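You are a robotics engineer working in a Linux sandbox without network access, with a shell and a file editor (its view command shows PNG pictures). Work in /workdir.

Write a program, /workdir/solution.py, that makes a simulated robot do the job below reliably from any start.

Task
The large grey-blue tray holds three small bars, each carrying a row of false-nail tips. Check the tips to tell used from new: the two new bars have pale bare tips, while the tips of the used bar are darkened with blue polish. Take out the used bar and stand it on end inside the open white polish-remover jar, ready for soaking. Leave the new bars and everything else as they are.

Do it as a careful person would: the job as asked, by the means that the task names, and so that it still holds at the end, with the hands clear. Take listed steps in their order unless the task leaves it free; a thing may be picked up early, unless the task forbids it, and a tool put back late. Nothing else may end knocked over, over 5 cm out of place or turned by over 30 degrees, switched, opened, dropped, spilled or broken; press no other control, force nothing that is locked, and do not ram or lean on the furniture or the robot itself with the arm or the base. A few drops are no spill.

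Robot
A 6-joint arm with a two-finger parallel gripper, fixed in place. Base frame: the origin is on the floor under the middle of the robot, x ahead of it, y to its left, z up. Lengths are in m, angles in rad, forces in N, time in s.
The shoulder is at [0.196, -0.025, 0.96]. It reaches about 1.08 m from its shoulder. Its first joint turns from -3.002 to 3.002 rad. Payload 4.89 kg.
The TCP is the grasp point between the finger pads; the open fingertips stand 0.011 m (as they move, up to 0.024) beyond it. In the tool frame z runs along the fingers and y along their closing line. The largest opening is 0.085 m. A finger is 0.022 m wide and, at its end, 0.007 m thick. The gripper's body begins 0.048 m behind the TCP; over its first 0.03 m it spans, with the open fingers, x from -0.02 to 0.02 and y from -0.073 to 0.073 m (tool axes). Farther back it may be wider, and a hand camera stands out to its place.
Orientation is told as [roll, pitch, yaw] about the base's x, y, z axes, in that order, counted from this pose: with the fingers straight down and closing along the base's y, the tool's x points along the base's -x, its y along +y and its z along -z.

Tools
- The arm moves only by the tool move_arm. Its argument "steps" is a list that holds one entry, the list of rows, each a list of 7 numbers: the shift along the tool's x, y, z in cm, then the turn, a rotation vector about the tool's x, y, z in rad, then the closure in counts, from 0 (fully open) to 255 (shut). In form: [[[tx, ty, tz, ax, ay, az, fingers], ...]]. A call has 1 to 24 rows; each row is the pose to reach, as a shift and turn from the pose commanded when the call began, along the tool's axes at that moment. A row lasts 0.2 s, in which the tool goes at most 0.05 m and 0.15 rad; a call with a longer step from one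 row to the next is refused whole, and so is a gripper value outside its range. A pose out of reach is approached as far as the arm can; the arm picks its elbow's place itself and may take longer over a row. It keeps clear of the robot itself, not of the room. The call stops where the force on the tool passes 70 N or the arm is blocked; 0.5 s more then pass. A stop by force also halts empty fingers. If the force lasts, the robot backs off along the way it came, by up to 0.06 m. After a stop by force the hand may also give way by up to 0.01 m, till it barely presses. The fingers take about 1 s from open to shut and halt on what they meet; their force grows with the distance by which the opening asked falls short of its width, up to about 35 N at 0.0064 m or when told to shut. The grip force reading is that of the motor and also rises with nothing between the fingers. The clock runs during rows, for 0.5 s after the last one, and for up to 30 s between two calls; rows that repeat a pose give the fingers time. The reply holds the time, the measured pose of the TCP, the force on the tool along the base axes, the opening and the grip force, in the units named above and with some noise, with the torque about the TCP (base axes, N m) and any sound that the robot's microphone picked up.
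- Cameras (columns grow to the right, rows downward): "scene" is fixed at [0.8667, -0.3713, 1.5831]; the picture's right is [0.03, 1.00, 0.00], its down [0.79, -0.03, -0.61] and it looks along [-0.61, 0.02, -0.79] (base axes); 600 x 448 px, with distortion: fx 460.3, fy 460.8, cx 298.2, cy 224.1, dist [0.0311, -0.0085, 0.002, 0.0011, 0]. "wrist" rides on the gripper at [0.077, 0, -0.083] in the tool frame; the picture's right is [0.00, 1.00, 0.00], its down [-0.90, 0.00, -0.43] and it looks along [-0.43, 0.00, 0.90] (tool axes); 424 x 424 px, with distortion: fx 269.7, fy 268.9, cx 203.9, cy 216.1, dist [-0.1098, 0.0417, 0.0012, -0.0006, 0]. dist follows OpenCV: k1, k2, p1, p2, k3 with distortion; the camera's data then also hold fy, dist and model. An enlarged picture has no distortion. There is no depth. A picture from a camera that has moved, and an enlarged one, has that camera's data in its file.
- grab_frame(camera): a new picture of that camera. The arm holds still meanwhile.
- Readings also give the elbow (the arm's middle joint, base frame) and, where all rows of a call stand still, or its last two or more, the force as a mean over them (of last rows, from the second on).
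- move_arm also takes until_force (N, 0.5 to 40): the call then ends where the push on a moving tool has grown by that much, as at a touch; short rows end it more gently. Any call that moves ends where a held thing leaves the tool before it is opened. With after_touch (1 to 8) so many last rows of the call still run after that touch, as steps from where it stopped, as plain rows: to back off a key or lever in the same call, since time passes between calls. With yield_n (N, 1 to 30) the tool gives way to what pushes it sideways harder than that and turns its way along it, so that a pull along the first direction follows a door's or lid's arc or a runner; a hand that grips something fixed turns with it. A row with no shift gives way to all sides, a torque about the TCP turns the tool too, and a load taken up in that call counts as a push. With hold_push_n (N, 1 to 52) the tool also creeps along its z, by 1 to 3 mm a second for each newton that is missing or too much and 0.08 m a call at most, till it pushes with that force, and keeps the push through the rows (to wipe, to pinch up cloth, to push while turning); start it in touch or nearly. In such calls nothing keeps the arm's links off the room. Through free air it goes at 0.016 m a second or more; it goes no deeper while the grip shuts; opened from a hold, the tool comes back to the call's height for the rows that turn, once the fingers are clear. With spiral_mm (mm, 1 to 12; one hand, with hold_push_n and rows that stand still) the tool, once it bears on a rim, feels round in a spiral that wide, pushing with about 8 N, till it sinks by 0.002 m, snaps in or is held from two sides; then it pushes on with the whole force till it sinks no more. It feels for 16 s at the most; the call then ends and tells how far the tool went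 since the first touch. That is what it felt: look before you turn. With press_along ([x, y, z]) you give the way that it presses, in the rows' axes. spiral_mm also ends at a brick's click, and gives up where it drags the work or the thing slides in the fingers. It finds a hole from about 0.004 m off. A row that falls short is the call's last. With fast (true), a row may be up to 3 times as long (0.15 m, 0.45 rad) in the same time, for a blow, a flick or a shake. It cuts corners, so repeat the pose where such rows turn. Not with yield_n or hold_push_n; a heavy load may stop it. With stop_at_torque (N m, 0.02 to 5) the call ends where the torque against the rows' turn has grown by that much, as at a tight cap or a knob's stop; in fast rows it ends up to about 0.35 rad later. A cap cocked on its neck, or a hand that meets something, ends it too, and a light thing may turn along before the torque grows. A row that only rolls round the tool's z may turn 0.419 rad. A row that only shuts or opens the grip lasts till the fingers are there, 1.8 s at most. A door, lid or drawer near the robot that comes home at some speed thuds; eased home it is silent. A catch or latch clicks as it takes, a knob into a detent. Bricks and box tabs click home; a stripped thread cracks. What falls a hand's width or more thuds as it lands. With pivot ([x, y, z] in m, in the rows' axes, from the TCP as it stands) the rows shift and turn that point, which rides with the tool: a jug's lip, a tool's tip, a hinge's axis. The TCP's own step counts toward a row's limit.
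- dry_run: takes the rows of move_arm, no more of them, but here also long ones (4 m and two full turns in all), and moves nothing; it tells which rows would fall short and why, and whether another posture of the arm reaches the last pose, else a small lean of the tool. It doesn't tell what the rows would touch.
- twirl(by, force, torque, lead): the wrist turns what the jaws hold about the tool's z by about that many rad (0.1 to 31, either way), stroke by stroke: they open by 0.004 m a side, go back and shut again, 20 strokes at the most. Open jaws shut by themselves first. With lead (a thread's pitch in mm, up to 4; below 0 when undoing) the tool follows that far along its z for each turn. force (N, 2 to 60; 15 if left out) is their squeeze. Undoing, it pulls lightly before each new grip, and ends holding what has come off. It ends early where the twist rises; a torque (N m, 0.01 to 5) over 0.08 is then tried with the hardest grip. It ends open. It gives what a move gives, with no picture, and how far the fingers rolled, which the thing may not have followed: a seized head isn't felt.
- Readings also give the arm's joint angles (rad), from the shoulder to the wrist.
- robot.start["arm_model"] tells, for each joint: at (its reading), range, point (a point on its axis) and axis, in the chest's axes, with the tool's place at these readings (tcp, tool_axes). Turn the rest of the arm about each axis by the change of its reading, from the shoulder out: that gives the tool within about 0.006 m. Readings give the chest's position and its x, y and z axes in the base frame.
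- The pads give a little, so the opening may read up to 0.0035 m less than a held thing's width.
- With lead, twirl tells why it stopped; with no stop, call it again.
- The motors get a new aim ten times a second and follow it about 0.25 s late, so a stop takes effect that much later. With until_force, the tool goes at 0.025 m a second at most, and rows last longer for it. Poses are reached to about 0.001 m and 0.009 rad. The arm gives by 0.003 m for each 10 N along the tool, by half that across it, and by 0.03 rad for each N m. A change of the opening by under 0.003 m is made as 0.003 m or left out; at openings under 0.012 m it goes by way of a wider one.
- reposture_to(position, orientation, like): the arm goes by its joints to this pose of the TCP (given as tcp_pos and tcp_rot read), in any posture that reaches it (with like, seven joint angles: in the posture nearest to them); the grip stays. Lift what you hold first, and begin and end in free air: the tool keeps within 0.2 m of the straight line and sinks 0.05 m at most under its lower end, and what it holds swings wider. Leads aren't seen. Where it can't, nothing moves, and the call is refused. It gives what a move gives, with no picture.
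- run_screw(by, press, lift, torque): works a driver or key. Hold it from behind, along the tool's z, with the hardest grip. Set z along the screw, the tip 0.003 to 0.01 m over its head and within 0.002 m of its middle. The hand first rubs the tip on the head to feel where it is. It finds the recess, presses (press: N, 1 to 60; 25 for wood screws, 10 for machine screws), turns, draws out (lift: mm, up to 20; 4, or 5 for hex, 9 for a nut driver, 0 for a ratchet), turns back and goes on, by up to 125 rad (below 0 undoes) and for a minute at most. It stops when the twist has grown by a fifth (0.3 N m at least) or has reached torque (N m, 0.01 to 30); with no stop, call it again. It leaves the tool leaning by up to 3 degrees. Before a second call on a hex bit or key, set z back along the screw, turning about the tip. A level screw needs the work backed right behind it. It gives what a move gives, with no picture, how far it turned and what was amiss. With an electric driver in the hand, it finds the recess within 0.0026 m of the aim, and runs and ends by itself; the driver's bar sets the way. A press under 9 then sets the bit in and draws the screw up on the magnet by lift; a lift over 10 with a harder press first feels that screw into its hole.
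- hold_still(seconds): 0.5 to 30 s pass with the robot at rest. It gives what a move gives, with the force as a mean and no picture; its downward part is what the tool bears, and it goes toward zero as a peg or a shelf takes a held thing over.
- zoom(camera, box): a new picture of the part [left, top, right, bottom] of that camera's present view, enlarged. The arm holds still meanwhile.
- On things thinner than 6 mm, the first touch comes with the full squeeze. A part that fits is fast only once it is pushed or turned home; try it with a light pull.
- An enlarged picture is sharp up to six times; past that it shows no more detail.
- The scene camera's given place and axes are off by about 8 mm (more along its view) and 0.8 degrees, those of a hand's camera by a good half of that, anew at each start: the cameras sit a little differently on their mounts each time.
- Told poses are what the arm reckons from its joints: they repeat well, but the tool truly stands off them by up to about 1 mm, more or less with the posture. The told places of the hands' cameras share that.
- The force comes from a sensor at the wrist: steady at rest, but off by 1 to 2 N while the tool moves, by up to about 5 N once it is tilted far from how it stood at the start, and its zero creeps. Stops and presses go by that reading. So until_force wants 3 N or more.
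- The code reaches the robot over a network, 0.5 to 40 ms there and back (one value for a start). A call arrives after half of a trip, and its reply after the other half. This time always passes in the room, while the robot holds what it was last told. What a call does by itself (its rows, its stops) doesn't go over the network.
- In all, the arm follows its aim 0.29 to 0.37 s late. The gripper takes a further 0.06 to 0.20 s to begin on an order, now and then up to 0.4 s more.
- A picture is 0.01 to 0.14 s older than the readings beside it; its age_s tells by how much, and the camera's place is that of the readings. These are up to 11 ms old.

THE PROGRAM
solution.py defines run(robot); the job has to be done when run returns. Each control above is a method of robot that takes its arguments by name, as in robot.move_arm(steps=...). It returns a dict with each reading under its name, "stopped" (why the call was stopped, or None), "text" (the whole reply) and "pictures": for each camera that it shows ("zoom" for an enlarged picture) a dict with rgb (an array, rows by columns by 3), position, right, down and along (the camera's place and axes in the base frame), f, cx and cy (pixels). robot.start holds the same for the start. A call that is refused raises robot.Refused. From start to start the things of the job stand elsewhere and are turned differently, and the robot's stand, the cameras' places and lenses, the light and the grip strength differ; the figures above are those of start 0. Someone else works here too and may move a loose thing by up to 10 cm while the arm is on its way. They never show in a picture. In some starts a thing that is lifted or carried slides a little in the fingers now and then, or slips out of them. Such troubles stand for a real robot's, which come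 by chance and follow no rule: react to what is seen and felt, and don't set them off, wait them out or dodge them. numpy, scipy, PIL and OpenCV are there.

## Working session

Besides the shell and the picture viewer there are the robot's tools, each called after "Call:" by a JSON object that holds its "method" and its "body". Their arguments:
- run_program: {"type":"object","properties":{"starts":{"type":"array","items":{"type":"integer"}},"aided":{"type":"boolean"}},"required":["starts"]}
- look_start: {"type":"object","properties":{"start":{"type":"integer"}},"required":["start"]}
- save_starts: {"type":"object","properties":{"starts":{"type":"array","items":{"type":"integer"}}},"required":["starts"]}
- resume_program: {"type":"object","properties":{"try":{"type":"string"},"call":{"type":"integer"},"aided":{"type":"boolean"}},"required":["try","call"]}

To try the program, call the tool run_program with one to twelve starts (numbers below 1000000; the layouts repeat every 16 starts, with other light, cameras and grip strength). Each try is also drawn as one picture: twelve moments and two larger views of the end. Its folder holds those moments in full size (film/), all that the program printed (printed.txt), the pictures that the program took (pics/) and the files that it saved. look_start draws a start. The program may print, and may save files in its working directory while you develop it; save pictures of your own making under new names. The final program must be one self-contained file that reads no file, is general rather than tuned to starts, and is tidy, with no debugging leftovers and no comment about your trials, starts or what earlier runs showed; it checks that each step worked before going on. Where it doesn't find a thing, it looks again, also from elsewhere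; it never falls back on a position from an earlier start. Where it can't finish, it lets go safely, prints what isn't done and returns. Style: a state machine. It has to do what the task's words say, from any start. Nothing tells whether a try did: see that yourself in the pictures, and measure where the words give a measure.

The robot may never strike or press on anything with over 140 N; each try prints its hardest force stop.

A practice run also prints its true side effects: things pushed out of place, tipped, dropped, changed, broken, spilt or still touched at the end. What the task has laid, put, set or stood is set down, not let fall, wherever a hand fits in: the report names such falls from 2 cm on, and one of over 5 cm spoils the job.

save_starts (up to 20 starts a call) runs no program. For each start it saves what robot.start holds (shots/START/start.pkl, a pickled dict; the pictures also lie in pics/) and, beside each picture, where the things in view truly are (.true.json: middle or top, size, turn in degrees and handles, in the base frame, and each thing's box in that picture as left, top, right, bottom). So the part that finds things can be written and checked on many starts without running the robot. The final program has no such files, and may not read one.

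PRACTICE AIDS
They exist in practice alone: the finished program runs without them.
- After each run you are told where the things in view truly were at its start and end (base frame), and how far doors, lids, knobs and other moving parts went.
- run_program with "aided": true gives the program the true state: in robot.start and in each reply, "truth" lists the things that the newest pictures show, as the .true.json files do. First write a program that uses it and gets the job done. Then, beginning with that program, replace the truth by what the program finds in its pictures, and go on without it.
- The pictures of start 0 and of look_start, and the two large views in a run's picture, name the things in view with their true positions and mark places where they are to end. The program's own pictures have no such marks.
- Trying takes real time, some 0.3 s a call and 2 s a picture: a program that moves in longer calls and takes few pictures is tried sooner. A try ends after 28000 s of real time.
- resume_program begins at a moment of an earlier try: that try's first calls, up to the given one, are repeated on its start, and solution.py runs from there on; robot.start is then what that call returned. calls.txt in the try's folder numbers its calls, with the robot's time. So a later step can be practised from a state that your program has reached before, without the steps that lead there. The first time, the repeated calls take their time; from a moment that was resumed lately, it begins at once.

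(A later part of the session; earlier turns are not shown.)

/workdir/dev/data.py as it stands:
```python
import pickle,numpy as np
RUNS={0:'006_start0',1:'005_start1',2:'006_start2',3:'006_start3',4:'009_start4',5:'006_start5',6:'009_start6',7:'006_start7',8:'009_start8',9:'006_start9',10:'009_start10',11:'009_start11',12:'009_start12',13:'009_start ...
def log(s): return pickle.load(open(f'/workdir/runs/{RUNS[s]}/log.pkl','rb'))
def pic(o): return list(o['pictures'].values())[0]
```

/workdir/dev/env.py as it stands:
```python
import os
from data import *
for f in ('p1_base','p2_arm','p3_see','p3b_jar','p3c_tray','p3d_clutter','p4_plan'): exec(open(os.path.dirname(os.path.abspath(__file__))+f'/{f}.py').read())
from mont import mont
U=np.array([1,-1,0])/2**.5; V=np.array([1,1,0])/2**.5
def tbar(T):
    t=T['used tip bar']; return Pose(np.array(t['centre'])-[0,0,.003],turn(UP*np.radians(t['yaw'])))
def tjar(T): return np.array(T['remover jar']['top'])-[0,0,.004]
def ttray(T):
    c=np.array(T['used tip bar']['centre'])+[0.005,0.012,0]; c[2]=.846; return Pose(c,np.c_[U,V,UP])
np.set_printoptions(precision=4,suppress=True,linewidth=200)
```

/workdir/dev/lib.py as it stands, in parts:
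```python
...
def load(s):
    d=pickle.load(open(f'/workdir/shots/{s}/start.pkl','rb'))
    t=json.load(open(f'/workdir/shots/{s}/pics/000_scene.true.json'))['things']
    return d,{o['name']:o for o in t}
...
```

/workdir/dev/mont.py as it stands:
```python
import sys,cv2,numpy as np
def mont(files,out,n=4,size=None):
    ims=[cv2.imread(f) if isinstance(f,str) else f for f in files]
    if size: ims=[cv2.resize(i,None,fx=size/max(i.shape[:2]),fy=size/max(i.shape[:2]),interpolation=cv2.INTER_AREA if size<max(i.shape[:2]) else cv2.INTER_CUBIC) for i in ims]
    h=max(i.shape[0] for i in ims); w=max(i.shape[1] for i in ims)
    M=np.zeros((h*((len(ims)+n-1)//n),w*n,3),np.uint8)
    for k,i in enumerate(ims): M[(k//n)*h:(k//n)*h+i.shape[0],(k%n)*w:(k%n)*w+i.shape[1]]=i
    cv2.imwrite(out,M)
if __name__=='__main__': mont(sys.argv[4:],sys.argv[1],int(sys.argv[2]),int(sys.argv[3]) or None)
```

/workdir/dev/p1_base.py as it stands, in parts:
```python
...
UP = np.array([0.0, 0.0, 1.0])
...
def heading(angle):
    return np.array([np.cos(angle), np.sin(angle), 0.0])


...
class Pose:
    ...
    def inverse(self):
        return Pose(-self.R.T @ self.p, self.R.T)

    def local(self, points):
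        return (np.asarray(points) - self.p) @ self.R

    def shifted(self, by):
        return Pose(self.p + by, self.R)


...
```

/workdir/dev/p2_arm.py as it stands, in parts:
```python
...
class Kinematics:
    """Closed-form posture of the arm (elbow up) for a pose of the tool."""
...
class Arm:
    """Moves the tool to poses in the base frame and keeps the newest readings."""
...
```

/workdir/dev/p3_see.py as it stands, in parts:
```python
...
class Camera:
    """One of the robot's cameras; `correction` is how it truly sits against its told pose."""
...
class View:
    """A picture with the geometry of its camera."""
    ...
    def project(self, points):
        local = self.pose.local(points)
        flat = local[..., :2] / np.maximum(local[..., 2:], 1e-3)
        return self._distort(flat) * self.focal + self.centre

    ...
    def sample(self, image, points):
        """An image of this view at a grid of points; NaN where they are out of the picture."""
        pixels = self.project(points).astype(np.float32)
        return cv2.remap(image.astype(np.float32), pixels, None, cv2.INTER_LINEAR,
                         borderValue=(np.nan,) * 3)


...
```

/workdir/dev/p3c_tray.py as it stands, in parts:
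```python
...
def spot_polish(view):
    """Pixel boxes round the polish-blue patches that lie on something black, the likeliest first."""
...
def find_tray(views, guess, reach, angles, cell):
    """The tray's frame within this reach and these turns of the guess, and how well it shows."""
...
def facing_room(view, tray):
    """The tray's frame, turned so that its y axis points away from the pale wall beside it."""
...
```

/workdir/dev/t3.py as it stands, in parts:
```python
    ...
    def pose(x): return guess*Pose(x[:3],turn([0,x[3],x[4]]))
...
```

```bash
cd /workdir/dev; cat > t12.py <<'E'
from env import *
import json,lib
def start(s):
    st=pickle.load(open(f'/workdir/shots/{s}/start.pkl','rb')); return st,ttray(log(s%16)[0][3])
if __name__=='__main__':
  rows=[]
  for s in list(range(16))+list(range(100,180)):
    st,tray=start(s); q=tray.local(st['tcp_pos']); b=tray.local(Kinematics(st).base); c=tray.local(st['pictures']['scene']['position'])
    rows.append((q[1],s,q,st['joint angles'][0],b,c,np.abs(st['tcp_rot']).max()))
  for r in sorted(rows,key=lambda r:r[0]):
    if r[0]<0.0 : print(r[1],np.round(r[2],3),r[3],np.round(r[4][:2],2),np.round(r[5],2),r[6])
  Q=np.array([r[2] for r in rows]); print(Q.min(0),Q.max(0)); C=np.array([r[5] for r in rows]); print(C.min(0),C.max(0))
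  mont([f'../shots/{s}/pics/000_scene.png' for s in range(100,180)],'/tmp/a.png',10,200)
E
python3 t12.py
```

```text
159 [-0.297 -0.428  0.29 ] -1.799 [-0.7  -0.03] [-0.32  0.43  0.57] 0.0
123 [-0.293 -0.403  0.318] -1.768 [-0.7  -0.03] [-0.43  0.51  0.98] 0.0
155 [-0.386 -0.364  0.314] -1.892 [-0.7  -0.03] [-0.3   0.46  0.59] 0.002
13 [-0.376 -0.337  0.27 ] -1.845 [-0.7  -0.03] [-0.11  0.38  0.69] 0.002
134 [-0.4   -0.302  0.298] -1.785 [-0.7  -0.08] [-0.15  0.5   0.56] 0.0
0 [-0.395 -0.291  0.278] -1.756 [-0.7  -0.08] [0.13 0.23 0.74] 0.002
176 [-0.392 -0.284  0.224] -1.738 [-0.7  -0.08] [-0.23  0.33  0.75] 0.0
160 [-0.391 -0.282  0.309] -1.731 [-0.7  -0.08] [-0.48  0.42  0.59] 0.002
6 [-0.387 -0.273  0.322] -1.705 [-0.7  -0.08] [0.08 0.25 0.75] 0.002
112 [-0.384 -0.266  0.256] -1.688 [-0.7  -0.08] [-0.37  0.43  0.62] 0.002
141 [-0.396 -0.243  0.308] -1.761 [-0.7  -0.03] [-0.2   0.82  0.74] 0.002
164 [-0.396 -0.241  0.259] -1.758 [-0.7  -0.03] [-0.39  0.37  0.69] 0.0
148 [-0.391 -0.231  0.247] -1.728 [-0.7  -0.03] [-0.28  0.45  0.64] 0.002
15 [-0.391 -0.231  0.324] -1.726 [-0.7  -0.03] [-0.46  0.43  0.59] 0.002
109 [-0.39  -0.228  0.217] -1.719 [-0.7  -0.03] [-0.27  0.53  0.53] 0.0
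166 [-0.37  -0.225  0.216] -1.576 [-0.7  -0.08] [0.22 0.06 0.75] 0.002
102 [-0.371 -0.225  0.24 ] -1.576 [-0.7  -0.08] [-0.42  0.39  0.65] 0.003
165 [-0.383 -0.212  0.222] -1.676 [-0.7  -0.03] [-0.4   0.54  1.01] 0.002
132 [-0.377 -0.196  0.22 ] -1.63 [-0.7  -0.03] [-0.18  0.44  0.66] 0.005
103 [-0.392 -0.183  0.286] -1.733 [-0.7   0.02] [-0.38  0.41  0.69] 0.002
175 [-0.369 -0.169  0.309] -1.559 [-0.7  -0.03] [0.27 0.1  0.69] 0.001
119 [-0.385 -0.168  0.222] -1.689 [-0.7   0.02] [-0.43  0.34  0.71] 0.0
135 [-0.288 -0.149  0.248] -1.475 [-0.7   0.02] [-0.1   0.57  0.49] 0.002
144 [-0.26  -0.147  0.292] -1.241 [-0.7  -0.08] [-0.37  0.29  0.71] 0.002
125 [-0.363 -0.138  0.279] -1.48 [-0.7  -0.03] [0.32 0.22 0.58] 0.0
161 [-0.262 -0.135  0.306] -1.47 [-0.6  -0.03] [-0.19  0.5   0.57] 0.0
139 [-0.275 -0.134  0.226] -1.335 [-0.7  -0.03] [-0.35  0.41  0.63] 0.002
104 [-0.26 -0.12  0.31] -1.429 [-0.6  -0.03] [-0.32  0.37  0.68] 0.0
152 [-0.259 -0.114  0.244] -1.414 [-0.6  -0.03] [-0.33  0.53  0.49] 0.0
140 [-0.258 -0.106  0.232] -1.393 [-0.6  -0.03] [0.23 0.1  0.71] 0.0
111 [-0.272 -0.102  0.251] -1.262 [-0.7  -0.03] [0.04 0.49 0.55] 0.0
173 [-0.271 -0.099  0.249] -1.257 [-0.7  -0.03] [ 0.24 -0.06  0.72] 0.002
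121 [-0.247 -0.087  0.238] -1.26 [-0.65 -0.03] [0.35 0.29 0.51] 0.002
179 [-0.257 -0.078  0.313] -1.318 [-0.6  -0.03] [0.27 0.23 0.63] 0.0
151 [-0.206 -0.048  0.243] -1.19 [-0.7   0.02] [-0.39  0.55  0.48] 0.002
8 [-0.165 -0.044  0.286] -1.129 [-0.6  -0.03] [0.12 0.5  0.49] 0.002
129 [-0.173 -0.043  0.241] -1.133 [-0.6  -0.03] [-0.35  0.43  0.62] 0.005
11 [-0.217 -0.042  0.29 ] -1.089 [-0.7  -0.03] [-0.3   0.82  0.72] 0.002
174 [-0.116 -0.03   0.295] -1.065 [-0.6  -0.03] [-0.08  0.48  0.63] 0.002
107 [-0.227 -0.029  0.28 ] -1.07 [-0.7  -0.03] [-0.3   0.47  0.59] 0.001
[-0.4002 -0.4282  0.2159] [-0.1023  0.4291  0.324 ]
[-0.6066 -0.0745  0.4839] [0.6879 0.8265 1.0422]
```

View /tmp/a.png

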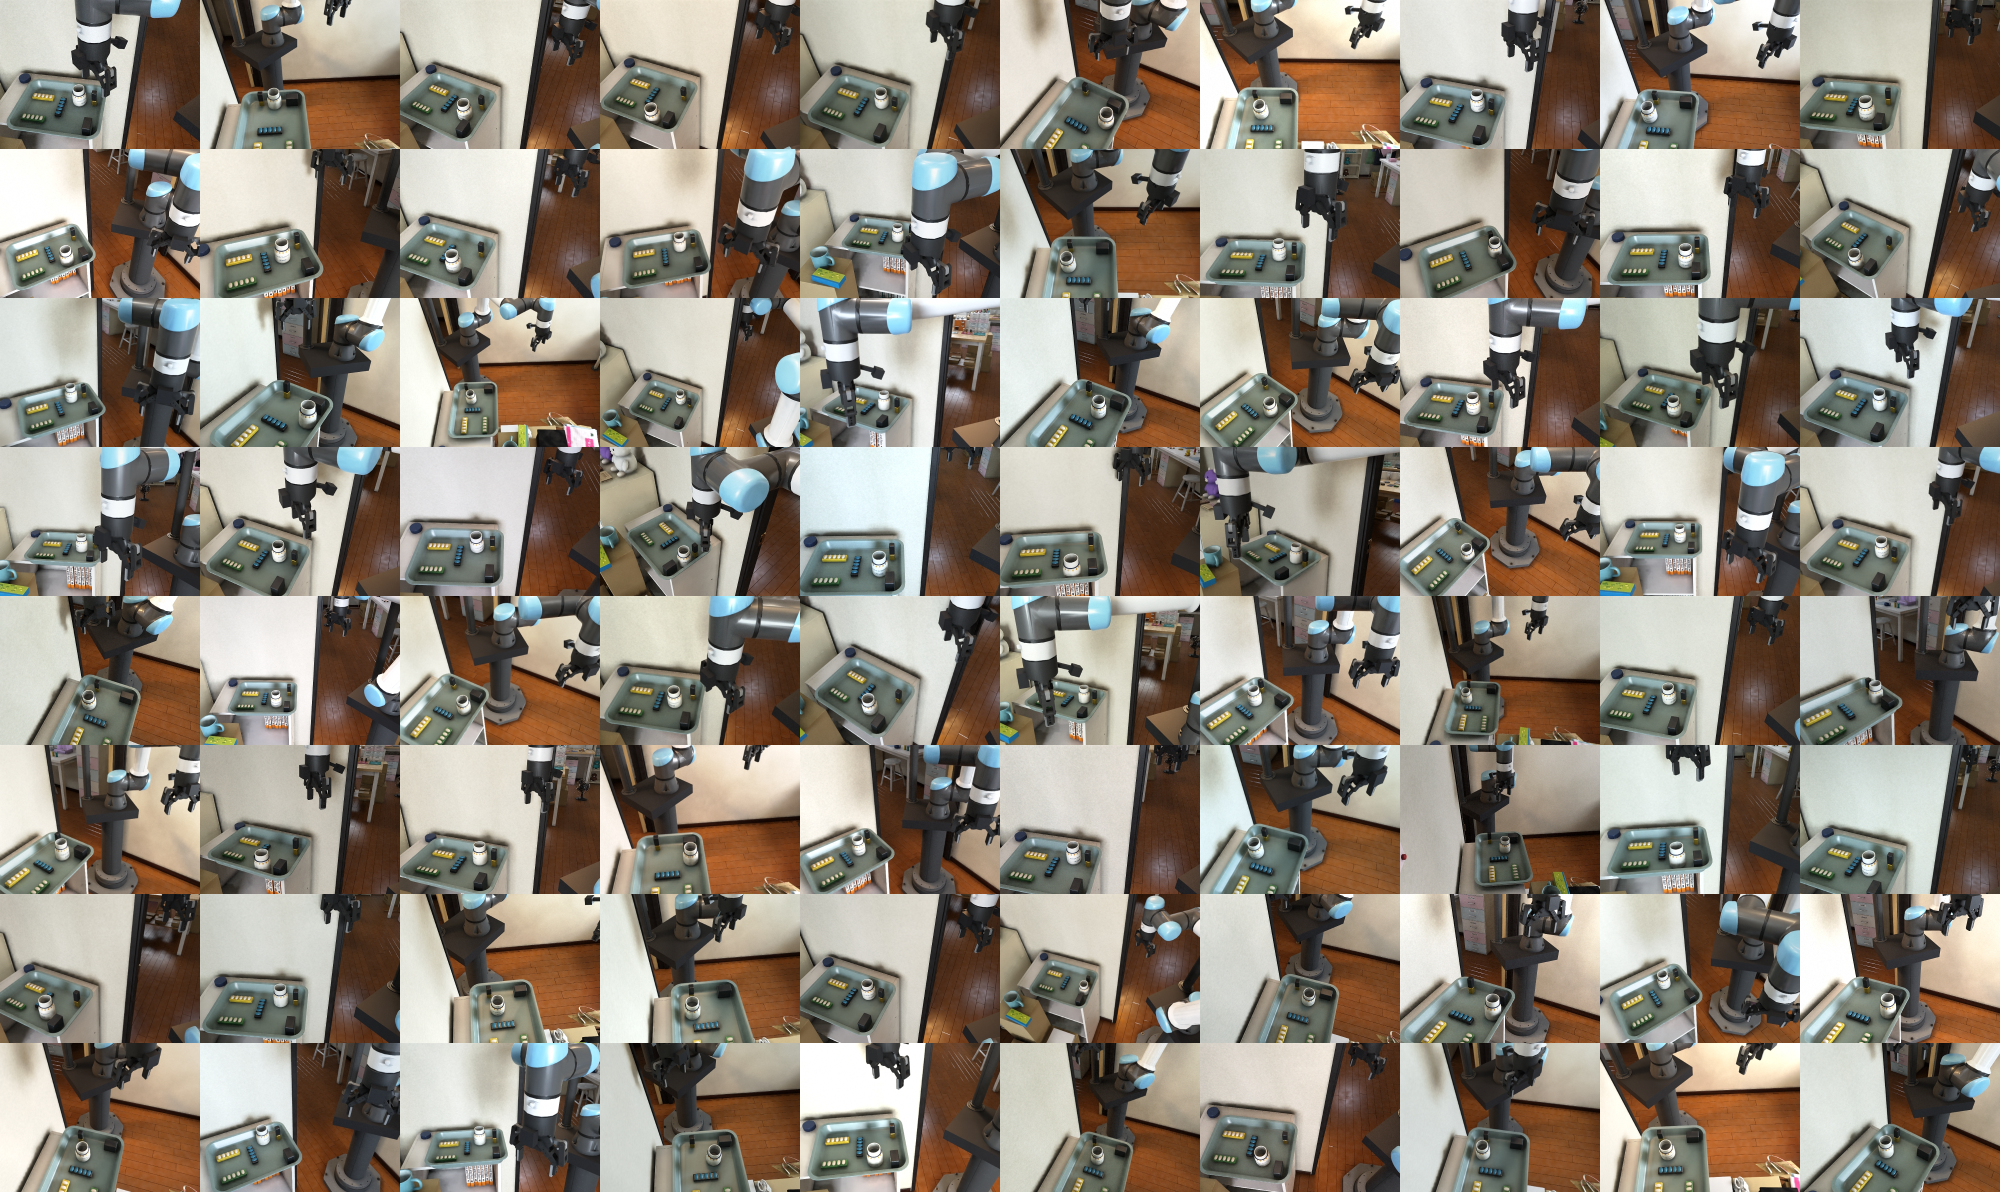

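```bash
cd /workdir/dev; cat > t13.py <<'E'
from t12 import *
ims=[]
for s in (159,123,155,13,102,175,135,161):
    st,tray=start(s); v=View(st['pictures']['wrist'],Camera(None,'w'))
    im=cv2.resize(np.clip(255*(st['pictures']['wrist']['rgb'][...,::-1]/255.)**.6,0,255).astype(np.uint8),None,fx=1.15,fy=1.15)
    for (u,vv),c in (((-.285,-.211),(0,0,255)),((-.285,-.30),(0,255,0)),((-.285,-.25),(255,255,0))):
        for z in np.linspace(-.846,.25,30):
            q=v.project(tray([u,vv,z])); cv2.circle(im,tuple((q*1.15).astype(int)),2,c,-1)
    cv2.putText(im,str(s)+str(np.round(tray.local(v.pose.p),2)),(4,20),0,.6,(0,255,255),2); ims.append(im)
mont(ims,'/tmp/a.png',4)
E
python3 t13.py
```

```text
(no output)
```

View /tmp/a.png

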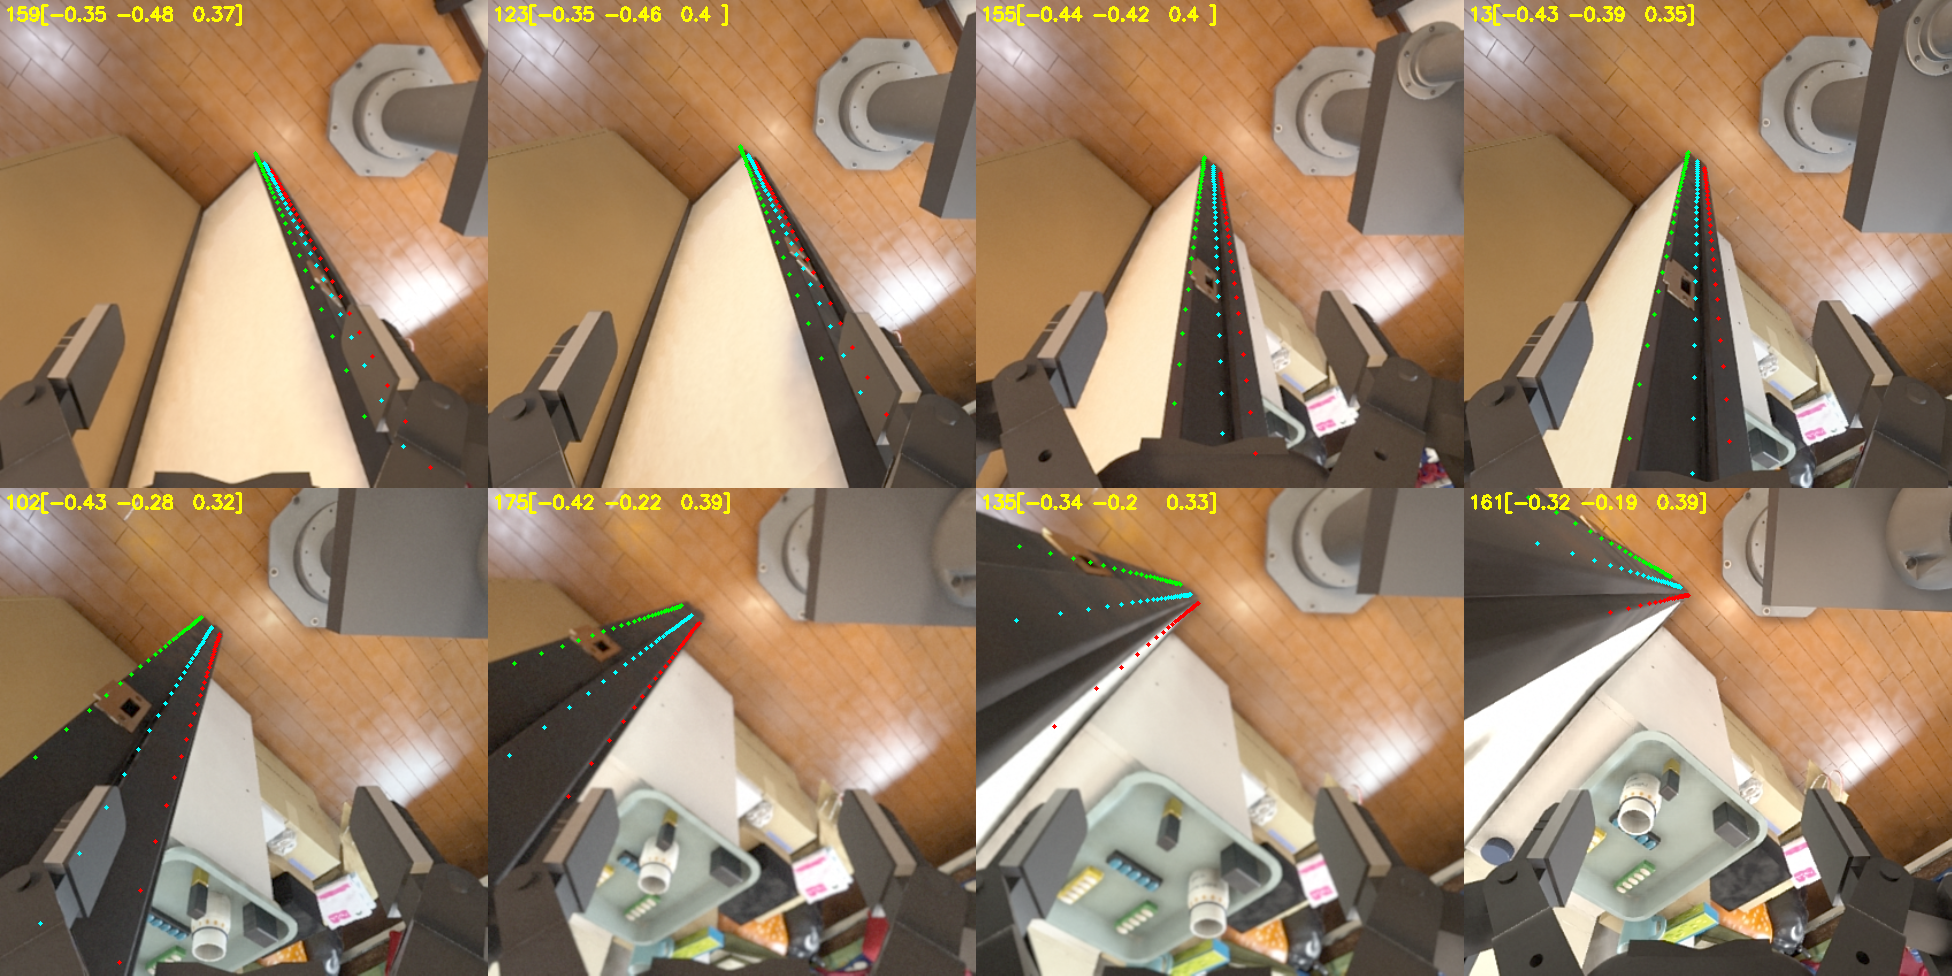

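```bash
cd /workdir/dev; cat > t13.py <<'E'
from t12 import *
acc=[]
us=np.arange(-.36,-.2,.001); vs=np.arange(-.38,-.15,.001); A,B=np.meshgrid(us,vs,indexing='ij')
for s in (159,123,155,13,134,0,176,160,6,112,141,164,148,15,109,166,102,165,132,103,175,119,135,144,125,161,139,104,152,140,111,173):
    st,tray=start(s); v=View(st['pictures']['wrist'],Camera(None,'w'))
    br=v.rgb.max(2)/np.percentile(v.rgb.max(2),90)
    acc.append(np.nanmedian([v.sample(br,tray(np.stack([A,B,0*A+z],-1))) for z in (-.1,-.05,0,.05,.1)],0))
acc=np.array(acc); m=np.nanpercentile(acc,88,axis=0)
im=cv2.resize(cv2.applyColorMap(np.clip(m*255,0,255).astype(np.uint8),cv2.COLORMAP_TURBO),None,fx=4,fy=4)
for u in np.arange(-.36,-.2,.02): y=int((u+.36)*4000); cv2.line(im,(0,y),(920,y),(255,255,255)); cv2.putText(im,'%.2f'%u,(2,y-2),0,.45,(255,255,255))
for v in np.arange(-.38,-.15,.02): x=int((v+.38)*4000); cv2.line(im,(x,0),(x,640),(255,255,255)); cv2.putText(im,'%.2f'%v,(x+2,630),0,.45,(255,255,255))
cv2.imwrite('/tmp/a.png',im)
E
python3 t13.py 2>/dev/null
```

```text
(no output)
```

View /tmp/a.png

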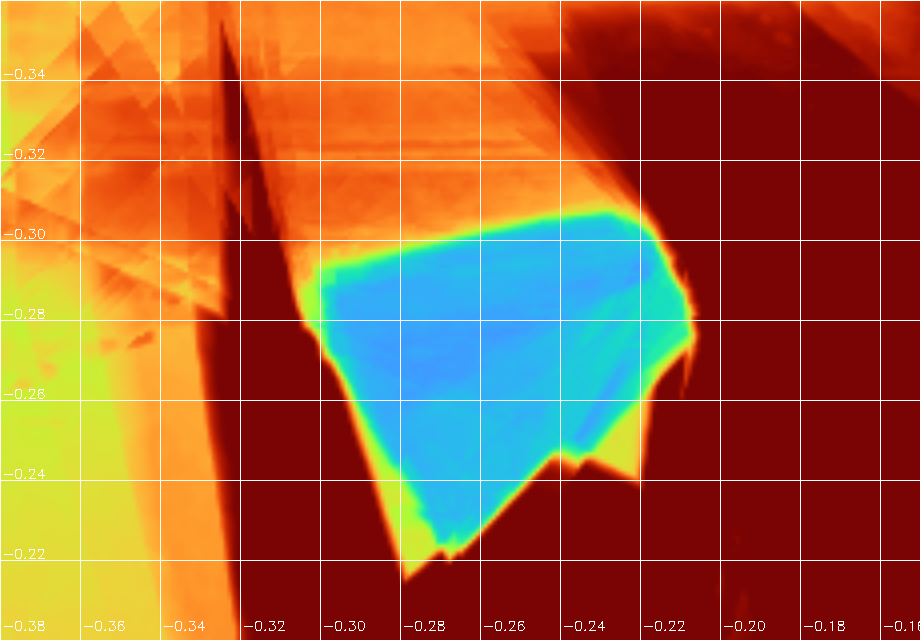

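```bash
cd /workdir/dev; cat > probe.py <<'E'
def run(robot):
    a=Arm(robot); K=a.kinematics
    def row(P):
        st=a.pose.inverse()*P; return [*(100*st.p).tolist(),*Rotation.from_matrix(st.R).as_rotvec().tolist(),0]
    first=True
    for d in (.22,.26,.3,.35,.4,.45,.5,.55):
        js=np.arange(-1.75,-2.2,-.03)
        rows=[row(Pose(np.r_[(K.base+d*heading(j)+K.offset*heading(j+np.pi/2))[:2],a.pose.p[2]],a.pose.R)) for j in js]
        r=robot.dry_run(steps=[rows])
        if first: print({k:v for k,v in r.items() if k!='text'}); first=False
        print(d,r['text'][:420])
    print(robot.dry_run(steps=[[row(a.pose.shifted(.01*UP))]]))
E
cat p1_base.py p2_arm.py probe.py > ../solution.py
```

```text
(no output)
```

Call:
{"method": "run_program", "body": {"starts": [159], "aided": true}}

```text
start 159: the program ran to its end; ended at 0 s after 9 calls; force stops 0; side effects: none; picture: runs/015_start159/film.png
truly, at the start (base frame, m): used tip bar middle [0.573, -0.488, 0.855], turned 45.0 degrees; remover jar top [0.524, -0.445, 0.85], turned 123.0 degrees
truly, at the end (base frame, m): used tip bar middle [0.573, -0.488, 0.855], turned 45.0 degrees; remover jar top [0.524, -0.445, 0.85], turned 123.0 degrees
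{'stopped': None, 'every row is in reach': '', 'truth': [{'name': 'used tip bar', 'centre': [0.573, -0.488, 0.855], 'size': [0.092, 0.026, 0.018], 'yaw': 45.0, 'tilt': 0, 'foot_top_z': [0.846, 0.864]}, {'name': 'remover jar', 'top': [0.524, -0.445, 0.85], 'size': [0.038, 0.038], 'yaw': 123.0}], 'pictures': {}}
0.22 every row is in reach
0.26 would fall short: row 9, 10, 11, 12, 13, 14, 15, 16 (row 9: the arm would meet the robot's body; short by 0.009 m and 0.0 rad; no clear posture reaches the last pose from here; it does with the tool turned by [-0.262, 0.0, 0.0] rad about the base axes)
0.3 would fall short: row 7, 8, 9, 10, 11, 12, 13, 14, 15, 16 (row 7: the arm would meet the robot's body; short by 0.01 m and 0.0 rad; no clear posture reaches the last pose from here; it does with the tool turned by [-0.524, 0.0, 0.0] rad about the base axes)
0.35 would fall short: row 5, 6, 7, 8, 9, 10, 11, 12, 13, 14, 15, 16 (row 5: the arm would meet the robot's body; short by 0.006 m and 0.0 rad; no clear posture reaches the last pose from here; it does with the tool turned by [-0.524, 0.0, 0.0] rad about the base axes)
0.4 would fall short: row 6, 7, 8, 9, 10, 11, 12, 13, 14, 15, 16 (row 6: the arm would meet the robot's body; short by 0.011 m and 0.0 rad; no clear posture reaches the last pose from here; it does with the tool turned by [0.367, 0.367, 0.0] rad about the base axes)
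0.45 would fall short: row 10, 11, 12, 13, 14, 15, 16 (row 10: the arm would meet the robot's body; short by 0.008 m and 0.0 rad; no clear posture reaches the last pose from here; it does with the tool turned by [0.367, 0.367, 0.0] rad about the base axes)
0.5 would fall short: row 10, 11, 12, 13, 14, 15, 16 (row 10: the arm would meet the robot's body; short by 0.011 m and 0.0 rad; no clear posture reaches the last pose from here; it does with the tool turned by [0.0, 0.524, 0.0] rad about the base axes)
0.55 would fall short: row 10, 11, 12, 13, 14, 15, 16 (row 10: the arm would meet the robot's body; short by 0.013 m and 0.0 rad; no clear posture reaches the last pose from here)
{'stopped': None, 'text': 'every row is in reach', 'every row is in reach': '', 'truth': [{'name': 'used tip bar', 'centre': [0.573, -0.488, 0.855], 'size': [0.092, 0.026, 0.018], 'yaw': 45.0, 'tilt': 0, 'foot_top_z': [0.846, 0.864]}, {'name': 'remover jar', 'top': [0.524, -0.445, 0.85], 'size': [0.038, 0.038], 'yaw': 123.0}], 'pictures': {}}
```

```bash
cd /workdir/dev; cat > t14.py <<'E'
from t12 import *
rng=np.random.default_rng(0); ims=[]
for s in range(100,180):
    st,tray=start(s); b=tray([.005,-.012,.015]); out=[]
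    for c in('scene','wrist'):
        v=View(st['pictures'][c],Camera(None,c)); boxes=spot_polish(v); q=v.project(b)
        out.append([k for k,bx in enumerate(boxes) if (bx[0]<q).all() and (q<bx[1]).all()])
    v=View(st['pictures']['scene'],Camera(None,'s'))
    p=v.pose.p+(b-v.pose.p)*(1+.015*rng.normal())-.015*UP
    T,score=find_tray([v],Pose(p,np.eye(3)),.14,np.radians(np.arange(0,180,3)),.004); T,pale=facing_room(v,T)
    err=tray.local(T.p)*1e3; ang=np.degrees(np.arctan2((tray.R.T@T.R)[1,0],(tray.R.T@T.R)[0,0]))
    flag=not out[0] or out[0][0]>1 or np.abs(err).max()>25 or abs(ang)>4 or score<.11 or min(pale)>.6*max(pale)
    if flag: print(s,out,np.round(err),round(ang),'%.3f'%score,np.round(pale)); im=st['pictures']['scene']['rgb'][...,::-1].copy(); cv2.putText(im,str(s),(4,30),0,1,(0,0,255),2); ims.append(im)
mont(ims,'/tmp/a.png',4,480)
E
python3 t14.py
```

```text
108 [[0], []] [31.  7.  7.] 0 0.130 [ 52. 224.]
112 [[0, 1], []] [-5. 34. 21.] 0 0.152 [  0. 228.]
114 [[0], []] [-17.  30.  11.] 0 0.202 [  0. 181.]
115 [[1], []] [14.  6.  8.] 0 0.104 [ 44. 213.]
130 [[0], []] [-13.  43.   8.] -3 0.137 [  0. 194.]
136 [[0], []] [-24.  32.   5.] 3 0.193 [  0. 175.]
141 [[2], [1]] [ 18. -17. -16.] 0 0.177 [  0. 230.]
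147 [[0], []] [-14. -17. -25.] 0 0.256 [ 40. 198.]
149 [[0], []] [-11. -12. -10.] 3 0.096 [  0. 197.]
151 [[0], [1]] [ 1. 29.  8.] 0 0.252 [  0. 173.]
154 [[0], []] [ 9. 29. 12.] 0 0.161 [  0. 225.]
172 [[2], []] [ 6. 21. -8.] 0 0.186 [  0. 213.]
```

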